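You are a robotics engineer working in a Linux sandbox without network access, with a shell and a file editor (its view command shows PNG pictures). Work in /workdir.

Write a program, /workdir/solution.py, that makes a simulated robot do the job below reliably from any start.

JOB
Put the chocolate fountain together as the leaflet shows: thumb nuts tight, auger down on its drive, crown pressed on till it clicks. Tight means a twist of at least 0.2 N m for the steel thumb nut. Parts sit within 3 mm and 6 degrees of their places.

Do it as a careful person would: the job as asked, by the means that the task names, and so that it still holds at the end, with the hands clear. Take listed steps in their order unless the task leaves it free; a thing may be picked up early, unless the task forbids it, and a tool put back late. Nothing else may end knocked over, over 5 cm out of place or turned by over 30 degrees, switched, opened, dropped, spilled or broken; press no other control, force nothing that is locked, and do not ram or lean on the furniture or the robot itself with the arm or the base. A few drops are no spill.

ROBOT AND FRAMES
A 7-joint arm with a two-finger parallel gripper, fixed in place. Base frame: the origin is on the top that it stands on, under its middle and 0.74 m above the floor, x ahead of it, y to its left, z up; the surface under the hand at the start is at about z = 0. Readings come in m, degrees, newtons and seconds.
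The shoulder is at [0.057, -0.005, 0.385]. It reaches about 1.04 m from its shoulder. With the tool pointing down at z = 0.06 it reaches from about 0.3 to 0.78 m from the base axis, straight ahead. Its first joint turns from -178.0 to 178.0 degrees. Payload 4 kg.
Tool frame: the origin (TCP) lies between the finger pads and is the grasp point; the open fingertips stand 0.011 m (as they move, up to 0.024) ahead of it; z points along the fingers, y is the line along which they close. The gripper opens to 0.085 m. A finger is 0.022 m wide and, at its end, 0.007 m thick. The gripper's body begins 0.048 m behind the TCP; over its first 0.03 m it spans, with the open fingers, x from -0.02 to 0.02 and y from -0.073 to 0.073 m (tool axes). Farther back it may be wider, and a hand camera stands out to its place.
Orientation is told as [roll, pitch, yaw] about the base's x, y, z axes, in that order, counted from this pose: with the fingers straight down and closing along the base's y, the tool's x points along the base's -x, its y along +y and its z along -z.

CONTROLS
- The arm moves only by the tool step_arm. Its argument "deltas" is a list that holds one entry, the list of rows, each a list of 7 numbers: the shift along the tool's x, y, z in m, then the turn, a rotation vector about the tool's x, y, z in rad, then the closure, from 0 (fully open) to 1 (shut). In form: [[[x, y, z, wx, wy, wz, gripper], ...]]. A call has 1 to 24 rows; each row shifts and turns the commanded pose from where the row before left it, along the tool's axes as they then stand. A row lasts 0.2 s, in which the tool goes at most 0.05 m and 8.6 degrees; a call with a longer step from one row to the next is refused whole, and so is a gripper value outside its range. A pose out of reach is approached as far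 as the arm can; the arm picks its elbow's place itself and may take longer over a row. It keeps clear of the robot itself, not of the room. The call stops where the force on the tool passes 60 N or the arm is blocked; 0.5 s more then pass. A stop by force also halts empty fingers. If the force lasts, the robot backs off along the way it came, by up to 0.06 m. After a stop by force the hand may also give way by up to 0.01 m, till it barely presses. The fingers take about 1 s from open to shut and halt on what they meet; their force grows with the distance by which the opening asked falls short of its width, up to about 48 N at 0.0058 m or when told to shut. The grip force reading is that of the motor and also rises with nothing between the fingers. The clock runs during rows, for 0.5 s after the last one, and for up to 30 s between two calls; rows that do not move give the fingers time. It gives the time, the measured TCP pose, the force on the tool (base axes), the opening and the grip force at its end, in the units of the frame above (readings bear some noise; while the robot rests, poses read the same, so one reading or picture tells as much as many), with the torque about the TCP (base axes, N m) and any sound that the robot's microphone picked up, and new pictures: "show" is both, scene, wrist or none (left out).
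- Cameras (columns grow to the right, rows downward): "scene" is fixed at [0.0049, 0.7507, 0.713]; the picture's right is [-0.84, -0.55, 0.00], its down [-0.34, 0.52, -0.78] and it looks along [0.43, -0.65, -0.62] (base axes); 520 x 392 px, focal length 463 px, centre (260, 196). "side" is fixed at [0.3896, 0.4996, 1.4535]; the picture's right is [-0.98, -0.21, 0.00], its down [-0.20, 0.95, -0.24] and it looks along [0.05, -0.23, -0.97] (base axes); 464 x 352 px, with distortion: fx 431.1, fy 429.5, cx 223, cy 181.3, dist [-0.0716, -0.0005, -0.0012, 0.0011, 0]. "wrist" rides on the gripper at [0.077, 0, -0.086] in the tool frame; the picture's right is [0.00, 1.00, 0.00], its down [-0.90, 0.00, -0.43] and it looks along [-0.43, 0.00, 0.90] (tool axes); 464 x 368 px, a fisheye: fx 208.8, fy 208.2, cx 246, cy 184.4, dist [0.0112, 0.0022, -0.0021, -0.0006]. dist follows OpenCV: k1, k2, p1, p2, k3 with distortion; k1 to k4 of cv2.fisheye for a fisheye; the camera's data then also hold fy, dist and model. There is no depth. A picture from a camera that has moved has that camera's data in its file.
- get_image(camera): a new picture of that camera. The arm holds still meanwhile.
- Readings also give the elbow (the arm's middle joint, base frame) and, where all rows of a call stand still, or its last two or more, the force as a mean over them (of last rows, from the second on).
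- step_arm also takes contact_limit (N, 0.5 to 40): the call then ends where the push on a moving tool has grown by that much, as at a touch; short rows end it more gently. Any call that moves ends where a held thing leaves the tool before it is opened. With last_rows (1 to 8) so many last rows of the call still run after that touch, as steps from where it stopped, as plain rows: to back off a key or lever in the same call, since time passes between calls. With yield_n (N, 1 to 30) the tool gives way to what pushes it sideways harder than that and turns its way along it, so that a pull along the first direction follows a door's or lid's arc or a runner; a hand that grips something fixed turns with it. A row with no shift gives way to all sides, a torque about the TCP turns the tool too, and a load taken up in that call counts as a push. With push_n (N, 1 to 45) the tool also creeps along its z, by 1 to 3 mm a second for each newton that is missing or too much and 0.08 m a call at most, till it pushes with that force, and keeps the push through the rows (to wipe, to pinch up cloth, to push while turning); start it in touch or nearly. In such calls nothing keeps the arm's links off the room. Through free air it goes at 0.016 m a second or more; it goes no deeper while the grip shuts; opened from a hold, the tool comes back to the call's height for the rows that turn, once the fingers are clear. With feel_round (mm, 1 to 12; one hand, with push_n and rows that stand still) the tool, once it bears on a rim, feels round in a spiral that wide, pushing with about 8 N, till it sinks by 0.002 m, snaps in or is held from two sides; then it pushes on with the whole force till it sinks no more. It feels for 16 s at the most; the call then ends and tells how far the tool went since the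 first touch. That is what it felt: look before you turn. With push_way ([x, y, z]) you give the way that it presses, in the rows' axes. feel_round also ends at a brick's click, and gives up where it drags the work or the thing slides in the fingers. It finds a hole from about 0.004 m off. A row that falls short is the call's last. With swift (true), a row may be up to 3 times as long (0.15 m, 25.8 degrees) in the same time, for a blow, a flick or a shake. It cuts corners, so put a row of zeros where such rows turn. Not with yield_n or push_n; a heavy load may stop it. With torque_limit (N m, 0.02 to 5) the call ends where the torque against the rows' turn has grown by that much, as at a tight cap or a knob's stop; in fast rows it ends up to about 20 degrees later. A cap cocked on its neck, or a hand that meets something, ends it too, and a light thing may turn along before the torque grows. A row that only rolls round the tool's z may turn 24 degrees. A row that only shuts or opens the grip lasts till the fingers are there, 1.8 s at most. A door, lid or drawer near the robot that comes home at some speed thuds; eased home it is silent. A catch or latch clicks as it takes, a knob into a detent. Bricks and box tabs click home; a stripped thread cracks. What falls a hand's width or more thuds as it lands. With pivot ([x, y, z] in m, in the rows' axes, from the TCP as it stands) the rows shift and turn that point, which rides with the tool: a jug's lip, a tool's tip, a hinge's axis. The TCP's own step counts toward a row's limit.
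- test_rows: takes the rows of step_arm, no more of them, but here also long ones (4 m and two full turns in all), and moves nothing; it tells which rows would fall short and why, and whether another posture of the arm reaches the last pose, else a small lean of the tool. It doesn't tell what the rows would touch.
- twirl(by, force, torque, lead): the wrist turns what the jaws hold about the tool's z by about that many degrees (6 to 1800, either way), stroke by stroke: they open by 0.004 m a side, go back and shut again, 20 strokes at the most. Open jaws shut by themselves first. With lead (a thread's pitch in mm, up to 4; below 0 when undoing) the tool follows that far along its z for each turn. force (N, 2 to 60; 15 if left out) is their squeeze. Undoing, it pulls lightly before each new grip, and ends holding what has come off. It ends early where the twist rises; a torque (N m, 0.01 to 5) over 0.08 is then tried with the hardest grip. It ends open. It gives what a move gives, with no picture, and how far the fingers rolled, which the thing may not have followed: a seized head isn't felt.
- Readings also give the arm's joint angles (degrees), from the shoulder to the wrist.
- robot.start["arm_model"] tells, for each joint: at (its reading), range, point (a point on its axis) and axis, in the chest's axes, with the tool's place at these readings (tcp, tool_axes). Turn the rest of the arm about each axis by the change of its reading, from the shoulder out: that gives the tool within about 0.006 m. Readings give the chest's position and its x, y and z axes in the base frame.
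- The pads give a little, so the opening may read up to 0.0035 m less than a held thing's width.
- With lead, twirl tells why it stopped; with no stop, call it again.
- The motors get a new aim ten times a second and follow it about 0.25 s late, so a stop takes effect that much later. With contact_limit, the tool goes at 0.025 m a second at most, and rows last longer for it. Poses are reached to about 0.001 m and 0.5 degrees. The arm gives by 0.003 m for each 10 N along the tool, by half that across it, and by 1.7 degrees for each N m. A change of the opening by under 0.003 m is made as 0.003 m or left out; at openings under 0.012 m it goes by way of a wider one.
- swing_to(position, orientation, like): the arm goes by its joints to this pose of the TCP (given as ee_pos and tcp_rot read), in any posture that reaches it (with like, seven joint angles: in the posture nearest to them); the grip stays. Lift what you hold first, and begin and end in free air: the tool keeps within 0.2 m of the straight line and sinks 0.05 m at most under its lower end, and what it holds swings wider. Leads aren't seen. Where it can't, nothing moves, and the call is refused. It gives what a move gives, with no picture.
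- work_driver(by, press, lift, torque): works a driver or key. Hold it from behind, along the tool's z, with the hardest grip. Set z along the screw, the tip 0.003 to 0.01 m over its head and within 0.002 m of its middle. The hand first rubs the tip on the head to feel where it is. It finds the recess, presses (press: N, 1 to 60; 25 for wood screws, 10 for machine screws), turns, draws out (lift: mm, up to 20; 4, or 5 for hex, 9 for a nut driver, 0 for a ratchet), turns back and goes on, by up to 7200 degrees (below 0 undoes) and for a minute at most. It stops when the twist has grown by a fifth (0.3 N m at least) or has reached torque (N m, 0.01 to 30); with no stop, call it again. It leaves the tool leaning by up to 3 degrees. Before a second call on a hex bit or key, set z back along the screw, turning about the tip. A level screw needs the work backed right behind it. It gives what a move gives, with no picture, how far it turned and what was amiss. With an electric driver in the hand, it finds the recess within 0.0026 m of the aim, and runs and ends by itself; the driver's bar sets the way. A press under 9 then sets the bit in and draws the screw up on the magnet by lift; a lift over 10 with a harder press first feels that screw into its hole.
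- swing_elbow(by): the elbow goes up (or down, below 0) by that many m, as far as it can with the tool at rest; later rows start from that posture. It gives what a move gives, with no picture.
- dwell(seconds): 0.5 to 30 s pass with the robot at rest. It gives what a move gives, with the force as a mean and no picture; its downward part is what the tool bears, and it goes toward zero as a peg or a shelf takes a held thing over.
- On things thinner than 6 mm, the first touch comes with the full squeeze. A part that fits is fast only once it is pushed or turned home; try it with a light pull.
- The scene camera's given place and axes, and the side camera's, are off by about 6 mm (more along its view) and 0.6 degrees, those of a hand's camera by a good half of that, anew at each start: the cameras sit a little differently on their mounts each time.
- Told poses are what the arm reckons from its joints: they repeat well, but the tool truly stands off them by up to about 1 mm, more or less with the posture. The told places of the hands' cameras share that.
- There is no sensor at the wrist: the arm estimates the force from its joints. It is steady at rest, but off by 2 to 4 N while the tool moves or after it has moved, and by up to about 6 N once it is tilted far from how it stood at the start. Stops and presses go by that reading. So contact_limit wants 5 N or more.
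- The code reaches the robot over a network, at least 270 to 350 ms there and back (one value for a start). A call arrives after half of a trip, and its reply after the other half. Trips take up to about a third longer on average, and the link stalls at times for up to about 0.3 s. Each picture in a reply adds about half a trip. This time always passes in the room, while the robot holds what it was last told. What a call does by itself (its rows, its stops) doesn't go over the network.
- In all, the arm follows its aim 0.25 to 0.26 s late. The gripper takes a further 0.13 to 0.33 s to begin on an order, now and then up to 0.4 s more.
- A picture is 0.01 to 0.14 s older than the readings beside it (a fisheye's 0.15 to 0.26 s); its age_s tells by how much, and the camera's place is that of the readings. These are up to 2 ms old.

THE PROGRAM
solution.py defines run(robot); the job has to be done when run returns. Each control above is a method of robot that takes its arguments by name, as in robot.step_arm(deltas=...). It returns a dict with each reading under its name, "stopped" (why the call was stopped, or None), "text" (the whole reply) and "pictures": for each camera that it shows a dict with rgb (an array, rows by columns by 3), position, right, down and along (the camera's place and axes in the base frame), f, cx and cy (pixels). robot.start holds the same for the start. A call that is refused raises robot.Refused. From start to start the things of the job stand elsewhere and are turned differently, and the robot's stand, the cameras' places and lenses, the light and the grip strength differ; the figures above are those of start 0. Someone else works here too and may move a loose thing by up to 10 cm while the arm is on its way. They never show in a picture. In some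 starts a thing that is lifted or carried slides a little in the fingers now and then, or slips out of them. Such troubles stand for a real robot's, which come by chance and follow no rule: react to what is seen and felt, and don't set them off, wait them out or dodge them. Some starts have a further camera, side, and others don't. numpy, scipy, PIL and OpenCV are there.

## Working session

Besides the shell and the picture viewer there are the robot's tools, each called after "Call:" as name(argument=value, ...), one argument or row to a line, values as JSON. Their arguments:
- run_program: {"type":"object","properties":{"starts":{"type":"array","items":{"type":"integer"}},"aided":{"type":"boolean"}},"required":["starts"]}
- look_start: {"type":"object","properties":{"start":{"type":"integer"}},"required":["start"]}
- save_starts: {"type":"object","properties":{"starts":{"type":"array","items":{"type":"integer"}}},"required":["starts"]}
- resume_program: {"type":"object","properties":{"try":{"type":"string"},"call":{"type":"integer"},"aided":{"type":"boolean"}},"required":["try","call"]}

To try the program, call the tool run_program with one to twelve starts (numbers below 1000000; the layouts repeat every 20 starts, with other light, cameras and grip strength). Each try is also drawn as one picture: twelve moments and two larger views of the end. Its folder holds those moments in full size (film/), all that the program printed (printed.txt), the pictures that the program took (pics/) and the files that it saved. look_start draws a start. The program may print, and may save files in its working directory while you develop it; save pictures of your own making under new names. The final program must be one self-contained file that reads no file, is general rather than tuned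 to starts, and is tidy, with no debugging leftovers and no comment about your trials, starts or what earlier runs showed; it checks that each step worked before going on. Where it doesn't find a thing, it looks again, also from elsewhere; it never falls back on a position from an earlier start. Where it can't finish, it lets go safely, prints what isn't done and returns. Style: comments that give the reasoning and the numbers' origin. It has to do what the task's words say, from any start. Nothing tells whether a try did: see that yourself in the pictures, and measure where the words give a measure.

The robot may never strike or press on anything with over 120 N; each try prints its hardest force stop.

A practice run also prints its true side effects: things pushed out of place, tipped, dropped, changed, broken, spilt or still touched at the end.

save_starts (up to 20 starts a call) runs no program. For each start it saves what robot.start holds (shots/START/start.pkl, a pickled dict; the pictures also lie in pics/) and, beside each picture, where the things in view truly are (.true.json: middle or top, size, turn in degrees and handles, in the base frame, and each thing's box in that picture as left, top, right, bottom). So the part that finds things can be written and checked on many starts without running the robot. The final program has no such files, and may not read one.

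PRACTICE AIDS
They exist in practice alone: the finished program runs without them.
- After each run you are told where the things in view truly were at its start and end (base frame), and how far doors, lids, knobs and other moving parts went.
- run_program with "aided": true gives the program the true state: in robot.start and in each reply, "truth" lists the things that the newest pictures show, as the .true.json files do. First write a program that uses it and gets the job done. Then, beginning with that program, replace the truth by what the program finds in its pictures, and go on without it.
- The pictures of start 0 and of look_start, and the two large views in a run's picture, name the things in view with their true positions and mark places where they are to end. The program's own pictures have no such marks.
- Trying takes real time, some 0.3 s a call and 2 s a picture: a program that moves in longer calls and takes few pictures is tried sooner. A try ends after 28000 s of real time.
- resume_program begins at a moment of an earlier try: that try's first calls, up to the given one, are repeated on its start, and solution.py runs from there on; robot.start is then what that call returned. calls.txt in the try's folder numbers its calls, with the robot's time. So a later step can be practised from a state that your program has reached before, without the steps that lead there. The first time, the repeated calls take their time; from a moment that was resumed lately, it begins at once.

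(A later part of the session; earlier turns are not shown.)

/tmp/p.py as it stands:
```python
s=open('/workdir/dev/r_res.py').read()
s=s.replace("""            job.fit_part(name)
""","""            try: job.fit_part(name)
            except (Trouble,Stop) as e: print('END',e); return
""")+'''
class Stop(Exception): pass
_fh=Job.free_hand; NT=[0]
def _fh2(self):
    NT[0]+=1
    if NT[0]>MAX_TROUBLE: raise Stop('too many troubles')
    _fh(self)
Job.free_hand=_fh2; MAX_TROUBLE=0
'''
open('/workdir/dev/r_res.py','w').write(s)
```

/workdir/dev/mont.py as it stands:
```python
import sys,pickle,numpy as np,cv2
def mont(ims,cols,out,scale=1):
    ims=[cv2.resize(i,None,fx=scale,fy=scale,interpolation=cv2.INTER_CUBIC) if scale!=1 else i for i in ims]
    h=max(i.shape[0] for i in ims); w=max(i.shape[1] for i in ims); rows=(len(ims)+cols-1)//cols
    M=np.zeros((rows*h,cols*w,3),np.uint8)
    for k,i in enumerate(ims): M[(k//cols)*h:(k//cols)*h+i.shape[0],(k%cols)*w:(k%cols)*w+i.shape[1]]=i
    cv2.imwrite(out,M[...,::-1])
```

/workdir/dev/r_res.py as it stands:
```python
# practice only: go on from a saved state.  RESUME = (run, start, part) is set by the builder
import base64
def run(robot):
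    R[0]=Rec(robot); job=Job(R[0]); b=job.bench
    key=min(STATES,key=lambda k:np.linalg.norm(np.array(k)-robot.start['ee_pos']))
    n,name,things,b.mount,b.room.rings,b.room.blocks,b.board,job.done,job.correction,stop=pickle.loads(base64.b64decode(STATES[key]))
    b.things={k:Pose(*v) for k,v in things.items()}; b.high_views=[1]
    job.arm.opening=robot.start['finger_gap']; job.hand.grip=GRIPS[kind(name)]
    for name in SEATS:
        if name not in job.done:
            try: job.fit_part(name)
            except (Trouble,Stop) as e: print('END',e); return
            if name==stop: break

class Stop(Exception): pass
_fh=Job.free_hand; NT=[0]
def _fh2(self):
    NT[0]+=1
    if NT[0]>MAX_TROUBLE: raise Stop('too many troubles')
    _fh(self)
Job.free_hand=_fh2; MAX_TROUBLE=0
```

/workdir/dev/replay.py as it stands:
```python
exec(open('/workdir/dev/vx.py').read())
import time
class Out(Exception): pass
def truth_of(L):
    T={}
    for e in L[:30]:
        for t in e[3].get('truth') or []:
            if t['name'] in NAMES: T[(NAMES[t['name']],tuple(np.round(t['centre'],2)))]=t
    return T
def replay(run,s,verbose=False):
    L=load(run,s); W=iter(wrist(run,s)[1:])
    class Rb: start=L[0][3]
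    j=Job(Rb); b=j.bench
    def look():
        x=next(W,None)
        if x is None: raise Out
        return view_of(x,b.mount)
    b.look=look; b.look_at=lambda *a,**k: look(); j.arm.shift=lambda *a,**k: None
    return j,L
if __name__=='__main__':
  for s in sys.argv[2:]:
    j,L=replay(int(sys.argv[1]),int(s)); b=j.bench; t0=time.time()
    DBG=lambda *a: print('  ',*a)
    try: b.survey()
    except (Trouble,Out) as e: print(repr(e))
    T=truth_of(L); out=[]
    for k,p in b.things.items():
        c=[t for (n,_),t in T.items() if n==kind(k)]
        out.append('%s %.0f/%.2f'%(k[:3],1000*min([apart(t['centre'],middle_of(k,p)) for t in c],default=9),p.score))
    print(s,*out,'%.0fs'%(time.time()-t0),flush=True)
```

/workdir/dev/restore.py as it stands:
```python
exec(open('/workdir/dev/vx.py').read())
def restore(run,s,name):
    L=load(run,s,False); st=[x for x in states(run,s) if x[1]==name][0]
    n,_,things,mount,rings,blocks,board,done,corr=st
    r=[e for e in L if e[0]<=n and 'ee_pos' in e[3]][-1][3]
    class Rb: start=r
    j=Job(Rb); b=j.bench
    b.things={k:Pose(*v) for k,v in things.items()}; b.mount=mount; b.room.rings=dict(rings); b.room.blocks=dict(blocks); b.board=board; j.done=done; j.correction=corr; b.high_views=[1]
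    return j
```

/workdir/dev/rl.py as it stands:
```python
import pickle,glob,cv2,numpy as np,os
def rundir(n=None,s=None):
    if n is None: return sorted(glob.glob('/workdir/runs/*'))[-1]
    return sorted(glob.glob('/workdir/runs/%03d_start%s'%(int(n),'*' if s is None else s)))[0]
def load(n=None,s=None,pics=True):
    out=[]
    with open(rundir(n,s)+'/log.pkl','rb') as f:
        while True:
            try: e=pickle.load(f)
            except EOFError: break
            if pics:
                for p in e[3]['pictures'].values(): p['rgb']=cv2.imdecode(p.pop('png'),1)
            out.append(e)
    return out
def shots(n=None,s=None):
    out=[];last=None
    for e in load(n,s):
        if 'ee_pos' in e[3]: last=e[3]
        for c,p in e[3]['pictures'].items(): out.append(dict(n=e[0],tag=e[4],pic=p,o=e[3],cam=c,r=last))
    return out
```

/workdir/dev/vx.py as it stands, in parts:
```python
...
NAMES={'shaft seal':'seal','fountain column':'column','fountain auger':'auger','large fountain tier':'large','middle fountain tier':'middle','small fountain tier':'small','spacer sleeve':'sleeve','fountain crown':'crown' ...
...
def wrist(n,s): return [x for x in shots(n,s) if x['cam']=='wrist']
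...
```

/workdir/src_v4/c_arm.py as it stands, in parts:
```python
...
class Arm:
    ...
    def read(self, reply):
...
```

```bash
cd /workdir && cat src/h_job.py; cat dev/hook.py dev/r.py dev/r_drop.py dev/ed.py
```

```text
# ---------------------------------------------------------------------------- the job

# The leaflet's order.  Heights of a part's foot: in the finished fountain, where it meets the rim
# of its mate, where it is surely past that rim, and where it may rest when it is first set down.
Seat = namedtuple('Seat', 'home rim past rest')
SEATS = {
    'seal': Seat(0.060, 0.080, 0.078, 0.077),
    'column': Seat(0.072, 0.093, 0.083, 0.076),
    'nut 1': Seat(0.0755, 0.093, 0.086, 0.086),
    'nut 2': Seat(0.0755, 0.093, 0.086, 0.086),
    'auger': Seat(0.068, 0.242, 0.232, 0.081),
    'large': Seat(0.100, 0.2175, 0.208, 0.104),
    'sleeve 1': Seat(0.142, 0.242, 0.233, 0.146),
    'middle': Seat(0.143, 0.2175, 0.208, 0.147),
    'sleeve 2': Seat(0.185, 0.242, 0.233, 0.189),
    'small': Seat(0.186, 0.2175, 0.208, 0.190),
    'crown': Seat(0.232, 0.242, 0.238, 0.237),
}
AUGER_TOP = 0.268
PITCH = 0.00125
NUT_LOOSE, NUT_SHUT = 0.036, 0.018      # openings between strokes and during them


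class Job:
    def __init__(self, robot):
        self.arm = Arm(robot, Room())
        self.bench = Bench(self.arm)
        self.hand = Hand(self.bench)
        self.done = []
        self.correction = np.zeros(3)   # where the column was felt, from the base's middle

    def prepare(self):
        self.bench.survey()
        self.bench.look_closely()
        self.measure_base()

    def measure_base(self):
        bench = self.bench
        column = bench.things.get('column')
        bare = not column or apart(column.foot, bench.things['bowl'].foot) > 0.1
        bench.measure_base('studs' if bare else 'column' if 'nut 2' not in self.done else None)
        for name in self.done:
            bench.note(name, Pose(self.home(name), bench.things['bowl'].axes, 1))

    def home(self, name):
        bowl = self.bench.things['bowl']
        side = {'nut 1': 1, 'nut 2': -1}.get(name, 0)
        return at(bowl.foot + side * STUD / 1000 * bowl.axes[:, 0], SEATS[name].home)

    def sides_of_stud(self, name, lean):
        """The first and the last side of a stud from which a leaning hand clears the column."""
        outward = bearing(self.home(name) - self.bench.things['bowl'].foot)
        free = max(60, lean + 38)           # this leaves 4 mm
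        return outward + free, outward - free

    def ways_home(self, name, lean):
        """The ways in which the hand can come down with a part on its home."""
        hand, seat, home = self.hand, SEATS[name], self.home(name)
        lift = (AUGER_TOP if 'auger' in self.done else seat.rim) + 0.03 - seat.home
        if kind(name) == 'nut':
            poses = [grip_pose(hand.grip, home, side, lean)
                     for side in np.linspace(*self.sides_of_stud(name, lean), 9)]
            return [(4 * abs(index - 4), [raised(pose, lift), pose], None)
                    for index, pose in enumerate(poses)]
        across = bearing(self.bench.things['bowl'].axes[:, 1])
        poses = [grip_pose(hand.grip, home, side, lean)
                 for side in ((across, across + 180) if name == 'column' else ALL_SIDES)]
        mates = {'auger': ['column'], 'crown': ['column', 'auger']}.get(name, [])
        return [(hand.crowding(pose, lift, 0.016, [name, *mates]), [raised(pose, lift), pose], None)
                for pose in poses]

    def base_shift(self, view):
        """How the base seems to lie off its noted place from here.

        The arm's own error changes with its posture, by up to 1 mm; more is a false reading.
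        """
        bowl = self.bench.things['bowl']
        seen = fit([view], SHAPES['bowl'], bowl.foot, UPRIGHT, (1, 1, 0, 0, 0, 0))
        DBG('base',fm(1000*(seen.foot-bowl.foot)[:2]),'%.2f'%seen.score)
        if seen.score < 0.25:
            raise Trouble('the base is not where it was')
        return (seen.foot - bowl.foot) * (apart(seen.foot, bowl.foot) < 0.0012)

    def place(self, name):
        """Fetch a part, start it on its mate, lower it till it bears and let go."""
        hand, seat = self.hand, SEATS[name]
        lean = hand.take(name, lambda lean: self.ways_home(name, lean))
        self.arm.go_to_best(self.ways_home(name, lean))
        view = self.bench.look()
        hand.check_hold(view)
        in_bowl = kind(name) in ('seal', 'column', 'nut')
        aim = self.home(name) + (self.base_shift(view) if in_bowl else self.correction)
        yaw = bearing(self.bench.things['bowl'].axes[:, 0]) if name == 'column' else None
        aim = hand.enter(aim, seat.rim, seat.past, yaw)
        if not in_bowl and name != 'auger':
            self.correction = (self.correction + aim - self.home(name)) / 2
        hand.set_down(aim, seat.rest - seat.home)
        hand.let_go()
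        hand.withdraw()

    def seen_home(self, name, views, height):
        """A part's pose at about this height on its mate, or None if it does not show there."""
        shape, bowl = SHAPES['tip' if name == 'auger' else kind(name)], self.bench.things['bowl']
        pose = fit(views, shape, at(self.home(name), height), bowl.axes,
                   (1.5, 1.5, 4, 0, 0, name == 'column'))
        DBG('seen',name,fm(1000*(pose.foot-self.home(name))),'%.2f'%pose.score)
        return pose if pose.score > 0.2 else None

    def height(self, name):
        """How far above its home a part stands, by pictures from where the hand has left it."""
        bench = self.bench
        views = [bench.look(), bench.look_aside()]
        self.base_shift(views[1])       # the part is in its place only if the base still is
        pose = self.seen_home(name, views, bench.things[name].foot[2])
        if not pose:
            raise Trouble('it is not to be seen in its place')
        bench.note(name, pose)
        return pose.foot[2] - SEATS[name].home

    def press_home(self, name, opening, face, is_home):
        """Press on a part's face with the fingertips astride the shaft, harder and harder.

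        is_home is asked after each push, with the height that is left.
        """
        arm = self.arm
        end = at(self.bench.things[name].foot, SEATS[name].home + face + fingertip(opening))
        arm.jaws(opening)
        _, pose = arm.go_to_best([(0, [(end + h * UP, hand_axes(side, 0)) for h in (0.05, 0)], None)
                                  for side in ALL_SIDES]).poses
        arm.touch_down(pose)
        pressed = False
        for force in (14, 20, 26, 32, 38, 45):
            arm.press(force)
            DBG('press',force,'%.1f'%(1000*(arm.p[2]-end[2])),fm(arm.force),arm.gap,arm.snapped)
            pressed = is_home(arm.p[2] - end[2])
            if pressed:
                break
        arm.shift(0.065 * UP, step=0.012)
        arm.aim = (arm.p, arm.axes)     # the push has taken the aim deeper than the hand
        arm.jaws(0.05)                  # out of the camera's way
        if not pressed:
            raise Trouble('it does not go home')

    def strokes(self, name):
        """The arcs round a stud along which the hand may turn its nut."""
        ways = []
        for lean, span in itertools.product(GRIPS['nut'].leans, (90, 45)):  # flats are 45 apart
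            first, last = self.sides_of_stud(name, lean)
            for index, side in enumerate(np.linspace(first, last + span, 5)):
                poses = [grip_pose(GRIPS['nut'], self.home(name), side - span * share, lean)
                         for share in (0, 0.5, 1)]
                ways.append((2.5 * (90 - span) + 1.5 * lean + 5 * abs(index - 2),
                             [raised(poses[0], 0.06), *poses], (side, span, lean)))
        return ways

    def measure_nut(self, name, views):
        """Note where a nut is on its stud, if the pictures show it well; true if they do."""
        foot = self.bench.things[name].foot
        pose = fit(views, SHAPES['nut'], foot, UPRIGHT, (1, 1, 1.5, 0, 0, 0))
        DBG('nut',fm(1000*(pose.foot-foot)),'z %.1f'%(1000*pose.foot[2]),'%.2f'%pose.score,fm(self.arm.force))
        if pose.score > 0.3:
            self.bench.note(name, pose)
        return pose.score > 0.3

    def pries_jaws(self, poses):
        """Turn the shut jaws through the poses one by one; true if the nut forces them apart.

        The torque reading is too coarse to prove a nut tight, but the jaws are not: they press
        its flats, 10 mm wide, with 38 N or more, so it takes 0.38 N m to turn them off these.
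        """
        gaps = [self.arm.gap]
        for pose in poses:
            self.arm.move(pose)
            gaps.append(self.arm.gap)
            if gaps[-1] > min(gaps) + 0.0008:       # the corners are 2 mm wider than the flats
                DBG('pried',fm(1000*np.array(gaps)))
                return True
        DBG('not pried',fm(1000*np.array(gaps)))
        return False

    def screw(self, name):
        """Turn a nut down its stud, stroke by stroke, till it is tight."""
        arm, bench, home = self.arm, self.bench, SEATS[name].home
        arm.jaws(NUT_LOOSE)
        first, span, lean = arm.go_to_best(self.strokes(name)).extra

        def hand_at(turned):
            foot = bench.things[name].foot - turned / 360 * PITCH * UP
            return grip_pose(GRIPS['nut'], foot, first - turned, lean)

        def arc(start, end):
            return [hand_at(a) for a in np.linspace(start, end, int(abs(end - start) / 8.3) + 2)[1:]]

        def turned():
            return wrap(first - bearing(np.cross(UP, arm.aim[1][:, 1])))

        if arm.move(hand_at(0), step=0.005, contact_limit=SLIDE):
            raise Trouble('the jaws do not get round it')
        back, stiff = [], False
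        for stroke in range(12 * 360 // span):          # the thread has six and a half turns
            arm.move(*back, hand_at(0), (*hand_at(0), NUT_SHUT), turn=8.5)
            if arm.gap < GRIPS['nut'].width - 0.004:
                raise Trouble('it is not on its stud')
            foot, views = bench.things[name].foot, []
            if stiff or foot[2] <= home:
                if self.pries_jaws(arc(0, span)):
                    break
                stiff = False
            else:
                # Now and then, pictures from both ends of a stroke keep the jaws on the nut.
                views = [bench.look()] if stroke % 6 == 0 else []
                stiff = arm.move(*arc(0, span), turn=8.5, torque_limit=0.4)
                if stiff: DBG('stop',stroke,'%.0f'%turned())
            if stiff or not views or not self.measure_nut(name, views + [bench.look()]):
                z = max(foot[2] - turned() / 360 * PITCH, home)
                bench.note(name, Pose(at(foot, z), UPRIGHT, 1))
            back = [(*arm.aim, NUT_LOOSE), *arc(turned(), 0)]
        else:
            raise Trouble('it does not get tight')
        arm.move((*arm.aim, NUT_LOOSE), *arc(turned(), 0), turn=8.5)
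        views = [bench.look()]
        arm.move(*arc(0, span), turn=8.5)
        self.measure_nut(name, views + [bench.look()])
        self.hand.withdraw()
        if bench.things[name].foot[2] > home + 0.003:
            raise Trouble('it is tight before it is down')

    def seat_auger(self):
        """Its socket slips onto the square drive unless the corners meet: then it is turned on."""
        arm, grip = self.arm, GRIPS['auger']
        for _ in range(4):
            if self.height('auger') < 0.004:        # on top of the drive it stands 9 mm high
                return
            foot = at(self.home('auger'), self.bench.things['auger'].foot[2])
            turns = [[grip_pose(grip, foot, side + a, 0) for a in (0, 20, 40)] for side in ALL_SIDES]
            _, *turn = arm.go_to_best([(0, [raised(t[0], 0.05), *t], None) for t in turns]).poses
            if not arm.move(turn[0], step=0.005, contact_limit=SLIDE):
                arm.move((*turn[0], 0), *turn[1:], (*turn[-1], grip.width + 0.016))
            self.hand.withdraw()
        raise Trouble('it is not down on its drive')

    def fasten(self, name):
        """Do what a part needs once it sits on its mate, and see that it is home.

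        Tiers and sleeves need nothing: they were felt to bear at the right height on the column.
        """
        if kind(name) == 'nut':
            return self.screw(name)
        if name == 'auger':
            return self.seat_auger()
        if name == 'seal':          # a push fit on the drive, down to the bowl's floor
            self.press_home(name, 0.016, 0.008, lambda left: left < 0.0007)
        if name == 'crown':
            self.press_home(name, 0.021, 0.014, lambda left: self.arm.snapped)
        if name in ('seal', 'crown'):
            self.bench.note(name, Pose(self.home(name), UPRIGHT, 1))
        if name in ('seal', 'column', 'crown') and self.height(name) > 0.004:
            raise Trouble('it is not down in its place')

    def free_hand(self):
        """After a failed step: set down what is held, and draw the open hand back."""
        arm, hand = self.arm, self.hand
        arm.aim = (arm.p, arm.axes)
        if hand.holds():
            try:
                hand.put_back()
            except Trouble as trouble:
                print(f'while putting it back: {trouble}')
                arm.aim = (arm.p, arm.axes)
        if hand.name:
            hand.let_go()
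        else:
            arm.jaws(min(arm.gap + 0.012, WIDEST))
        hand.withdraw()

    def locate(self, name):
        """Find a part after a failed step; true if it sits on its mate."""
        bench, seat = self.bench, SEATS[name]
        last = middle_of(name, bench.things[name]) if name in bench.things else bench.board[0]
        if apart(last, bench.things['bowl'].foot) < 0.1:
            home = self.home(name)
            side = bearing(home - bench.things['bowl'].foot) - bearing(-home)
            target = home + SHAPES[kind(name)].height * UP * (name == 'auger')
            views = [bench.look_at(target, 0.18, wrap(side) * (kind(name) == 'nut') + turn, 10)
                     for turn in (40, -40)]
            pose = self.seen_home(name, views, (seat.home + seat.rest) / 2)
            if pose and pose.foot[2] < seat.rest + 0.006:
                bench.note(name, pose)
                return True
        bench.find_again(name, last)
        return False

    def fit_part(self, name):
        """Fit a part; after a failed step, see how things stand and go on from there."""
        trouble = None
        for _ in range(7):
            try:
                if trouble:
                    self.free_hand()
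                # The base may have been moved, also by the tightening of the nuts.
                if not isinstance(trouble, Lost) and (trouble or name == 'auger'):
                    self.measure_base()
                if not (trouble and self.locate(name)):
                    self.arm.snapped = False
                    self.place(name)
                self.fasten(name)
                self.done.append(name)
                return
            except Trouble as new:
                print(f'{name}: {new}')
                DBG('TROUBLE',new)
                trouble = new
        raise trouble


def run(robot):
    job = Job(robot)
    try:
        job.prepare()
        for name in SEATS:
            job.fit_part(name)
    except Trouble as trouble:
        print(f'Stopped: {trouble}.  Not fitted:',
              ', '.join(name for name in SEATS if name not in job.done))
        try:
            job.free_hand()
        except Trouble as trouble:
            print(f'The hand could not draw back: {trouble}')
    else:
        print('The fountain is put together.')
# ---- dev hook
import pickle, time
class Rec:
    def __init__(s,robot):
        s._r=robot; s.start=robot.start; s.Refused=robot.Refused; s.log=[]; s.n=0; s.tag=''; s.truth={}
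        s._note('start',{},robot.start)
    def _note(s,name,kw,o):
        if o.get('truth') is not None: s.last_truth=o['truth']
        d={k:v for k,v in o.items() if k not in('pictures',)}
        d['pictures']={c:dict({k:v for k,v in p.items() if k!='rgb'},png=cv2.imencode('.png',p['rgb'])[1]) for c,p in (o.get('pictures') or {}).items()}
        with open('log.pkl','ab') as f: pickle.dump((s.n,name,kw,d,s.tag),f)
    def __getattr__(s,name):
        def call(**kw):
            o=getattr(s._r,name)(**kw); s.n+=1; s._note(name,kw,o); return o
        return call
def brief(o):
    t=[l for l in o['text'].split('\n') if not l.startswith(('chest','elbow','joint','clock','ee_pos','tcp_rot','ft_','finger','gripper','mean'))]
    return f"t{o['clock']} p{o['ee_pos']} r{o['tcp_rot']} F{o['ft_force']} M{o['ft_torque']} gap{o['finger_gap']} gf{o['gripper_force']} {' | '.join(t)[:260]}"


def fm(a): return '['+' '.join('%.1f'%x for x in np.ravel(a))+']'
R=[None]
def DBG(*a):
    with open('dbg.txt','a') as f: print(R[0].n,*a,file=f)
_run=run; _fit=Job.fit_part
def _fit2(self,name):
    R[0].tag=name; DBG('==',name,self.arm.reply['clock']); b=self.bench
    with open('state.pkl','ab') as f: pickle.dump((R[0].n,name,{k:tuple(v) for k,v in b.things.items()},b.mount,b.room.rings,b.room.blocks,b.board,list(self.done),self.correction),f)
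    _fit(self,name)
Job.fit_part=_fit2
def run(robot):
    R[0]=Rec(robot); _run(R[0])
# practice only (aided): drop every part on purpose, recover it, and check the result against the truth
import traceback
TN={'seal':'shaft seal','column':'fountain column','auger':'fountain auger','large':'large fountain tier','middle':'middle fountain tier','small':'small fountain tier','sleeve':'spacer sleeve','crown':'fountain crown','nut':'steel thumb nut'}
def truth(name,near):
    c=[t for t in R[0].last_truth if t['name']==TN[kind(name)]]
    return min(c,key=lambda t:np.linalg.norm(np.array(t['centre'])-near)) if c else None
def tstr(name,near):
    t=truth(name,near)
    return 'truth %s tilt %s z %s err %s'%(fm(1000*np.array(t['centre'])),t['tilt'],t['foot_top_z'],fm(1000*(near-t['centre']))) if t else 'truth none'
_fc=Bench.find_closely
def _fc2(self,name,spot):
    t0=time.process_time(); ok=_fc(self,name,spot)
    DBG('close',name,ok,'spot',fm(1000*spot),('tilt %.0f s %.2f'%(tilt_of(self.things[name]),self.things[name].score) if ok else ''),tstr(name,middle_of(name,self.things[name]) if ok else spot),'cpu %.0f'%(time.process_time()-t0))
    return ok
Bench.find_closely=_fc2
ORDER=['crown','sleeve 1','nut 1','seal','small','crown','middle','nut 2','sleeve 2','large','auger','column']
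def run(robot):
    R[0]=Rec(robot); job=Job(R[0]); b,h,arm=job.bench,job.hand,job.arm
    job.prepare()
    rng=np.random.default_rng(int(robot.start['ee_pos'][0]*1e4)+int(abs(robot.start['ee_pos'][1])*1e4))
    for name in ORDER:
        R[0].tag=name; DBG('==',name,arm.reply['clock'])
        with open('state.pkl','ab') as f: pickle.dump((R[0].n,name,{k:tuple(v) for k,v in b.things.items()},b.mount,b.room.rings,b.room.blocks,b.board,list(job.done),job.correction),f)
        if name not in b.things: continue
        places=lambda lean: job.ways_home(name,lean)
        try:
            first=b.things[name].foot; lean=h.take(name,places); opts=[]
            for _ in range(40):
                mode=rng.integers(3); long=SHAPES[kind(name)].long
                p=first+rng.uniform(0,0.07)*heading(rng.uniform(0,360))
                if name not in TIERS and mode==0:       # at the board's edge
                    m,ax,half=b.board; u=(first-m)@ax; i=int(abs(u[1])-half[1]>abs(u[0])-half[0]); u[i]=np.sign(u[i])*(half[i]+rng.uniform(-.005,.015)); p=m+ax@u
                if long: p=first+0.3*(b.board[0]-first)
                p=at(p,first[2]+rng.uniform(.04,.09)+.02*(name=='auger'))
                l2=lean+rng.uniform(-1,1)*(25 if name in TIERS else 15 if long else 55)
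                ax=hand_axes(rng.uniform(0,360),np.clip(l2,-65,55))
                pose=(p-ax@h.part.foot,ax)
                if b.room.clearance(placed(arm.balls(),*pose))>.027: opts.append((len(opts)*1000,[pose],None))
            arm.go_to_best(opts); last=middle_of(name,h.held_pose())
            DBG('SABOTAGE',name,'tilt %.0f'%tilt_of(h.held_pose()),fm(1000*last))
            load=arm.load; arm.load=None; arm.jaws(h.opening(0.014)); arm.rest(1)
            trouble=Lost('x')
            for attempt in range(3):
                try:
                    job.free_hand(); b.find_again(name,middle_of(name,b.things[name]) if name in b.things else b.board[0])
                    lean=h.take(name,places); arm.go_to_best(job.ways_home(name,lean)); h.check_hold(b.look())
                    hp=h.held_pose(); DBG('RESULT',name,'attempt',attempt,'tilt %.0f'%tilt_of(hp),tstr(name,middle_of(name,hp)))
                    if name=='auger': h.put_back(); h.withdraw(); b.find_again(name,middle_of(name,b.things[name]))
                    else: h.tip(lean); b.note(name,Pose(b.things[name].foot,rot_z(bearing(b.things[name].axes[:,0])),1))
                    break
                except Trouble as t: DBG('TROUBLE',t)
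            else:
                DBG('RESULT',name,'FAILED',tstr(name,last)); job.free_hand()
                if name not in b.things: b.forget(name)
        except Trouble as t:
            DBG('HARNESS',name,t)
            try: job.free_hand()
            except Trouble: pass
        except Exception: DBG('BUG',traceback.format_exc()); raise
def sub(f,a,b):
    f='/workdir/src/'+f; s=open(f).read(); assert s.count(a)==1,(f,a,s.count(a)); open(f,'w').write(s.replace(a,b))
def cut(f,a,b,new):
    f='/workdir/src/'+f; s=open(f).read(); i=s.index(a); j=s.index(b,i) if b else len(s); open(f,'w').write(s[:i]+new+s[j:])
```

```bash
cd /workdir && cat dev/t14.py; cat dev/p.py; cat dev/m3.py; python3 dev/p.py 033 200 10 30 260
```

```text
exec(open('/workdir/dev/replay.py').read().split("if __name__")[0])
s=int(sys.argv[2]); j,L=replay(int(sys.argv[1]),s); b=j.bench; T=truth_of(L)
def rep(tag):
    out=[]
    for k,p in b.things.items():
        c=[t for (n,_),t in T.items() if n==kind(k)]
        if c: t=min(c,key=lambda t:apart(t['centre'],middle_of(k,p))); out.append('%s%s/%.2f'%(k[:3],np.round(1000*(middle_of(k,p)-t['centre'])[:2]).astype(int),p.score))
    print(tag,fm(1000*b.mount[:3]),np.round(np.degrees(b.mount[3:]),2),*out)
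_ls=least_squares
def least_squares(f,x0,**k):
    r=_ls(f,x0,**k); m=f(r.x); n=len(m)-len(x0)
    print('  n',n//2,'res',np.round(np.hypot(*m[:n].reshape(-1,2).T)*.25,1),'nfev',r.nfev,r.status); return r
b.survey(); rep('survey'); b.look_closely(); rep('close')
import sys; sys.path.insert(0,'/workdir/dev')
from rl import *
n,s,a,b=sys.argv[1],sys.argv[2],int(sys.argv[3]),int(sys.argv[4])
for e in load(n,s,False):
    if a<=e[0]<=b:
        o=e[3]; kw=e[2]
        if 'ee_pos' not in o: print(e[0],e[1]); continue
        t=[l for l in o['text'].split('\n') if not l.startswith(('chest','elbow','joint','clock','ee_pos','tcp_rot','ft_','finger','gripper','mean','truth'))]
        k={x:v for x,v in kw.items() if x not in('deltas','position','orientation','like','push_way')}
        print(e[0],e[1][:5],len(kw['deltas'][0]) if 'deltas' in kw else '',k or '',f"t{o['clock']} p{o['ee_pos']} r{o['tcp_rot']} F{o['ft_force']} M{o['ft_torque']} g{o['finger_gap']} {o['gripper_force']}",(' | '.join(t))[:int(sys.argv[5]) if len(sys.argv)>5 else 60])
import sys; sys.path.insert(0,'/workdir/dev')
from rl import *; from mont import mont
# m3.py run start 'n,n,n-m' [cols] [crop] [scale]
n,s=sys.argv[1],sys.argv[2]; N=[]
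for t in sys.argv[3].split(','):
    a=t.split('-'); N+=range(int(a[0]),int(a[-1])+1)
S=[x for x in shots(n,s) if x['n'] in N]
c=[int(v) for v in sys.argv[5].split(',')] if len(sys.argv)>5 else [126,90,366,310]
sc=float(sys.argv[6]) if len(sys.argv)>6 else 1.6
ims=[]
for x in S:
    im=x['pic']['rgb']
    im=cv2.resize(im[c[1]:c[3],c[0]:c[2]],None,fx=sc,fy=sc,interpolation=cv2.INTER_CUBIC) if x['cam']=='wrist' else im.copy()
    cv2.putText(im,f"{x['n']} {x['tag']}",(4,16),0,0.6,(255,255,0),2); ims.append(im)
mont(ims,int(sys.argv[4]) if len(sys.argv)>4 else 4,'/workdir/v/a.png')
print(len(S))
10 step_ 1  t20.3 p[0.4558, 0.0109, 0.4714] r[0.0, -12.0, -48.7] F[-0.4, 0.9, -1.5] M[-0.42, -0.28, -0.09] g0.0851 0.1 
11 get_image
12 swing   t23.5 p[0.6025, -0.1555, 0.4373] r[0.1, -19.9, -48.5] F[-0.3, 2.1, -0.1] M[-0.24, -0.09, -0.1] g0.0851 0.0 
13 get_image
14 step_ 1  t25.1 p[0.5788, -0.1289, 0.4378] r[0.1, -20.0, -48.5] F[-1.0, 0.9, -0.7] M[-0.4, -0.37, -0.14] g0.0851 0.0 
15 get_image
16 swing   t46.2 p[0.2855, 0.16, 0.1394] r[0.3, 15.0, -40.3] F[-0.2, -0.7, 1.0] M[-0.05, -0.19, -0.21] g0.0851 0.2 
17 get_image
18 swing   t51.8 p[0.3655, 0.3296, 0.1471] r[0.0, -9.8, -40.3] F[0.6, 0.1, -0.2] M[-0.18, -0.03, -0.27] g0.0851 0.1 
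19 get_image
20 swing   t57.5 p[0.2883, 0.4681, 0.1749] r[-22.8, 16.7, -152.0] F[-0.2, 2.5, -1.1] M[-0.14, -0.03, -0.18] g0.0851 0.0 
21 swing   t62.5 p[0.219, 0.2612, 0.1456] r[0.0, 2.8, 99.8] F[0.3, 1.5, -1.5] M[-0.19, 0.11, -0.04] g0.0851 0.0 
22 get_image
23 swing   t65.8 p[0.3686, 0.3387, 0.1387] r[0.2, 14.8, 119.3] F[-2.3, -0.6, -0.4] M[-0.05, -0.44, -0.06] g0.0851 0.0 
24 get_image
25 swing   t71.8 p[0.5062, 0.0184, 0.17] r[0.0, 16.9, 66.9] F[-0.5, 0.0, 0.1] M[-0.13, -0.19, -0.14] g0.0851 0.1 
26 get_image
27 swing   t76.9 p[0.762, -0.0182, 0.2333] r[-6.4, 42.1, 173.0] F[-1.4, 2.0, 0.1] M[-0.24, -0.36, -0.1] g0.0851 0.1 
28 swing   t81.0 p[0.5016, -0.0697, 0.1707] r[0.1, 17.0, -72.8] F[-0.3, 2.1, 0.1] M[-0.39, -0.05, -0.03] g0.0851 0.0 
29 get_image
30 step_ 1  t84.9 p[0.5017, -0.0695, 0.1707] r[0.1, 17.0, -72.8] F[-0.4, 2.2, 0.1] M[-0.4, -0.05, -0.04] g0.0792 0.0 
```

```bash
cd /workdir && cat dev/plan1.py dev/wall.py dev/ev.py dev/vx.py dev/t13.py
```

```text
exec(open('/workdir/dev/vx.py').read())
def DBG(*a): pass
def truth(s):
    T={}
    for f in glob.glob(f'/workdir/shots/{s}/pics/*.true.json'):
        d=json.load(open(f)); d=d['things'] if isinstance(d,dict) else d
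        for t in d:
            if t['name'] in NAMES: T[(NAMES[t['name']],tuple(t['centre']))]=t
    return T
class Fake:
    def __init__(s,n): s.start=pickle.load(open(f'/workdir/shots/{n}/start.pkl','rb')); s.start.setdefault('stopped',None); s.start.setdefault('text','')
def setup(s):
    j=Job(Fake(s)); b=j.bench; cnt={}
    for (k,c),t in truth(s).items():
        if k in('nut','sleeve'): cnt[k]=cnt.get(k,0)+1; n=f'{k} {cnt[k]}'
        else: n=k
        if k in SHAPES and not t['tilt']: b.note(n,Pose(at(c,t['foot_top_z'][0]),rot_z(t['yaw']),1))
        if k=='column' and t['tilt']: A=rot_z(t['yaw'])@rot_of([np.radians(91.8),0,0]); b.note(n,Pose(np.array(c)-.085*A[:,2],A,1))
        if k=='leaflet': b.room.rings['leaflet']=[(*(np.array(c)+rot_z(t['yaw'])@[x,y,0])[:2],0,.03,0,.285-abs(y)*2.4) for x in np.linspace(-.2,.2,9) for y in(-.08,-.04,0,.04,.08)]
    m=np.mean([b.things[n].foot for n in b.things if kind(n) in('sleeve','crown','seal')],0); b.board=(at(m,.02),UPRIGHT,np.array([.2,.2]))
    return j
if __name__=='__main__':
  import time
  for s in map(int,sys.argv[1:]):
    j=setup(s); b=j.bench; out=[]; t0=time.time()
    for name in SEATS:
        if name in b.things:
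            try:
                j.hand.grip=GRIPS[kind(name)] if stands(b.things[name]) else LYING_GRIPS[name]; lean=j.hand.best_lean(name,lambda lean:j.ways_home(name,lean)); pk=next(j.arm.ranked(j.hand.ways_to_take(name,lean),j.arm.q)); cost=pk.cost
                pl=next(j.arm.ranked(j.ways_home(name,lean),pk.q)); j.arm.q=pl.q; sk=kind(name)=="nut" and next(j.arm.ranked(j.strokes(name),pl.q))
                out.append(f'{name[:3]}:{lean}/{cost:.0f}/{pl[0]:.0f}'+(f"/s{sk.extra[1]}l{sk.extra[2]}" if kind(name)=='nut' else ''))
            except Trouble as e: out.append(name.upper()+':FAIL')
        else: out.append(name+':none')
        j.done.append(name); b.note(name,Pose(j.home(name),b.things['bowl'].axes,1))
    print(s,' '.join(out),'%.0fs'%(time.time()-t0),flush=True)
exec(open('/workdir/dev/vx.py').read())
import re
def reach(o,n):
    q=np.array(o['joint angles']); p,ax,el,wr=forward(q)
    B=np.vstack([link_balls(q),placed(hand_balls(.085),p,ax)])
    return (B[:,:3]@n+B[:,3]).max()
for s,c,d in ((200,459,-45),(203,436,-45),(209,427,-90),(212,62,0)):
    o=[e for e in load(33,s,False) if e[0]==c][0][3]
    print(s,[(dd,round(reach(o,heading(d+dd-90)),3)) for dd in (-8,-4,0,4,8)])
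for d in sorted(glob.glob('/workdir/runs/029_*')+glob.glob('/workdir/runs/03[12]_*'),key=lambda d:int(d.split('start')[1])%20):
    run,s=int(d.split('/')[-1][:3]),int(d.split('start')[1])
    st=states(run,s)[0]; things,rings,board=st[2],st[4],st[6]
    L=np.array(rings['leaflet']); tiers=np.mean([things[k][0] for k in TIERS],0)
    a=bearing(tiers-board[0]); b=bearing(np.median(L[:,:2],0)); c=bearing(things['bowl'][0]-board[0]); t=45*round(b/45)
    n=heading(t-90); R=[(reach(e[3],n),e[4]) for e in load(run,s,False) if 'ee_pos' in e[3] and e[1]!='get_image']
    print(s%20,s,'board->tiers %.0f leaflet %.0f board->bowl %.0f  n=%d  max reach %.3f %s'%(a,b,c,len(L),*max(R)),'leaflet n.p %.2f..%.2f'%((L[:,:2]@n[:2]).min(),(L[:,:2]@n[:2]).max()))
exec(open('/workdir/dev/restore.py').read())
import re,time
def events(run,s,kinds):
    """close looks of a drop run: (name, n, spot, far views, close views, truth, bench)"""
    d=sorted(glob.glob('/workdir/runs/%03d_start%d'%(run,s)))[0]; W=wrist(run,s); S=states(run,s); far=None
    for l in open(d+'/dbg.txt'):
        m=re.match(r'(\d+) far ',l)
        if m: far=int(m[1])
        m=re.match(r'(\d+) close (\w+(?: \d)?) (True|False) spot \[([^]]*)\]',l)
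        if not m or kind(m[2]) not in kinds: continue
        n,name,spot=int(m[1]),m[2],np.array(m[4].split(),float)/1000
        w=[x for x in W if x['n']<=n][-2:]
        if w[-1]['n']!=n or w[0]['n']<=far: continue
        st=[x for x in S if x[0]<=n][-1]
        class Rb: start=w[-1]['r']
        j=Job(Rb); b=j.bench; b.things={k:Pose(*v) for k,v in st[2].items()}; b.mount=st[3]; b.room.rings=dict(st[4]); b.room.blocks=dict(st[5]); b.board=st[6]; b.high_views=[1]; b.forget(name)
        T=[t for x in w for t in x['o'].get('truth') or [] if NAMES.get(t['name'])==kind(name)]
        t=min(T,key=lambda t:np.linalg.norm(t['centre']-spot)) if T else None
        yield name,n,spot,[view_of(x,b.mount) for x in W if x['n']<=far][-2:],[view_of(x,b.mount) for x in w],t,j
import sys,glob,pickle,json,os; sys.path.insert(0,'/workdir/dev')
for f in sorted(glob.glob('/workdir/src/*.py')): exec(compile(open(f).read(),f,'exec'))
from rl import shots,load
from mont import mont
NAMES={'shaft seal':'seal','fountain column':'column','fountain auger':'auger','large fountain tier':'large','middle fountain tier':'middle','small fountain tier':'small','spacer sleeve':'sleeve','fountain crown':'crown','steel thumb nut':'nut','chocolate fountain base':'bowl','fountain leaflet':'leaflet','fountain tray':'tray','fountain parts board':'board'}
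def pose_of(r): return np.array(r['ee_pos']),Rotation.from_euler('xyz',r['tcp_rot'],degrees=True).as_matrix()@FINGERS_DOWN
def view_of(s,mount=np.zeros(6)):
    v=View(s['pic'],*pose_of(s['r']),min(s['r']['finger_gap'],0.085),mount); v.tag=s['tag']; v.n=s['n']; v.r=s['r']
    v.truth=[dict(t,k=NAMES[t['name']],foot=at(t['centre'],t['foot_top_z'][0])) for t in (s['o'].get('truth') or []) if t['name'] in NAMES]
    return v
def wrist(n,s): return [x for x in shots(n,s) if x['cam']=='wrist']
def crop(v,pt,half,scale,wires=(),text=''):
    c=v.pixels(np.array(pt)); M=np.array([[scale,0,half*scale-scale*c[0]],[0,scale,half*scale-scale*c[1]]])
    im=cv2.warpAffine(np.clip(v.rgb,0,255).astype(np.uint8),M,(int(2*half*scale),)*2,flags=cv2.INTER_CUBIC)
    for P,col in wires:
        for u in v.pixels(P)@M[:,:2].T+M[:,2]: cv2.circle(im,(int(round(u[0]*16)),int(round(u[1]*16))),14,col,-1,cv2.LINE_AA,4)
    cv2.putText(im,text,(3,14),0,0.45,(255,255,0),1); return im
def drawn(v,wire,body,P):
    W=P.foot+wire[:,:3]@P.axes.T
    return W[v.shows(W)&unhidden(wire,body,(v.origin-P.foot)@P.axes)]
def drawn(v,shape,P):
    W=P.foot+shape.wire((v.origin-P.foot)@P.axes)[:,:3]@P.axes.T
    return W[v.shows(W)]
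MOUNTS=pickle.load(open('/workdir/dev/mounts2.pkl','rb'))
def fm(a): return '['+' '.join('%5.1f'%x for x in np.ravel(a))+']'
def states(n,s):
    out=[]
    with open(sorted(glob.glob('/workdir/runs/%03d_start%d'%(n,s)))[0]+'/state.pkl','rb') as f:
        while True:
            try: out.append(pickle.load(f))
            except EOFError: return out
def DBG(*a): pass
exec(open('/workdir/dev/ev.py').read())
for s in (200,203,206,209,212,214,216):
  seen={}
  for name,n,spot,far,close,t,j in events(33,s,TIERS):
    if t is None or apart(t['centre'],spot)>.03: continue
    key=(name,t['tilt']); seen[key]=seen.get(key,0)+1
    if seen[key]>2: continue
    b=j.bench; out=[]; t0=time.time()
    for tilt in (0,5,10):
        P=max(b.sightings(name,far,spot,.03,tilt),key=lambda p:p.score,default=None)
        out.append('%2.0f/%.2f %s'%(tilt_of(P),P.score,fm(1000*(middle_of(name,P)-t['centre']))) if P else '-')
    print(s,n,name[:3],'T%d'%t['tilt'],*out,'%.0fs'%(time.time()-t0),flush=True)
```

```bash
cd /workdir && cat > /tmp/a.py <<'E'
exec(open('/workdir/dev/vx.py').read())
W=wrist(33,200)
for x in W[:16]:
    T=x['o'].get('truth') or []
    print(x['n'],'age',x['pic'].get('age_s'),[(NAMES.get(t['name'],t['name'])[:3],[round(1000*c) for c in t['centre'][:2]]) for t in T if NAMES.get(t['name']) in('seal','sleeve','nut','board','crown')])
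E
python3 /tmp/a.py; python3 dev/m3.py 033 200 '17,19,22,24' 2 0,0,464,368 1.5
```

```text
0 age 0.205 [('sea', [368, 204]), ('sle', [282, 178]), ('sle', [254, 261]), ('cro', [226, 345]), ('nut', [342, 280]), ('nut', [317, 356]), ('boa', [244, 258])]
3 age 0.224 [('sea', [368, 204]), ('sle', [282, 178]), ('sle', [254, 261]), ('cro', [226, 345]), ('nut', [342, 280]), ('nut', [317, 356])]
5 age 0.215 [('sea', [368, 204]), ('sle', [282, 178]), ('sle', [254, 261]), ('cro', [226, 345]), ('nut', [342, 280]), ('nut', [317, 356]), ('boa', [244, 258])]
7 age 0.223 [('sea', [368, 204]), ('sle', [282, 178]), ('sle', [254, 261]), ('cro', [226, 345]), ('nut', [342, 280]), ('nut', [317, 356]), ('boa', [244, 258])]
9 age 0.208 [('sea', [368, 204]), ('sle', [282, 178]), ('sle', [254, 261]), ('cro', [226, 345]), ('nut', [342, 280]), ('nut', [317, 356])]
11 age 0.205 [('sea', [368, 204]), ('sle', [282, 178]), ('sle', [254, 261]), ('cro', [226, 345]), ('nut', [342, 280]), ('nut', [317, 356])]
13 age 0.212 [('sea', [368, 204]), ('sle', [282, 178]), ('sle', [254, 261]), ('cro', [226, 345]), ('nut', [342, 280]), ('nut', [317, 356])]
15 age 0.216 [('sea', [368, 204]), ('sle', [282, 178]), ('sle', [254, 261]), ('cro', [226, 345]), ('nut', [342, 280]), ('nut', [317, 356])]
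17 age 0.211 [('sea', [368, 204]), ('sle', [282, 178]), ('sle', [254, 261]), ('cro', [226, 345]), ('nut', [342, 280]), ('nut', [317, 356]), ('boa', [244, 258])]
19 age 0.219 [('sea', [368, 204]), ('sle', [282, 178]), ('sle', [254, 261]), ('cro', [226, 345]), ('nut', [342, 280]), ('nut', [317, 356]), ('boa', [244, 258])]
22 age 0.231 [('sea', [368, 204]), ('sle', [282, 178]), ('sle', [254, 261]), ('cro', [226, 345]), ('nut', [342, 280]), ('nut', [317, 356]), ('boa', [244, 258])]
24 age 0.229 [('sea', [368, 204]), ('sle', [282, 178]), ('sle', [254, 261]), ('cro', [226, 345]), ('nut', [342, 280]), ('nut', [317, 356]), ('boa', [244, 258])]
26 age 0.209 [('sea', [368, 204]), ('sle', [282, 178]), ('sle', [254, 261]), ('cro', [226, 345]), ('nut', [342, 280]), ('nut', [317, 356]), ('boa', [244, 258])]
29 age 0.23 [('sea', [368, 204]), ('sle', [282, 178]), ('sle', [254, 261]), ('cro', [226, 345]), ('nut', [342, 280]), ('nut', [317, 356]), ('boa', [244, 258])]
32 age 0.23 [('sea', [368, 204]), ('sle', [282, 178]), ('sle', [254, 261]), ('cro', [226, 345]), ('nut', [342, 280]), ('nut', [317, 356]), ('boa', [244, 258])]
35 age 0.206 [('sea', [368, 204]), ('sle', [282, 178]), ('sle', [254, 261]), ('cro', [226, 345]), ('nut', [342, 280]), ('nut', [317, 356]), ('boa', [244, 258])]
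4
```

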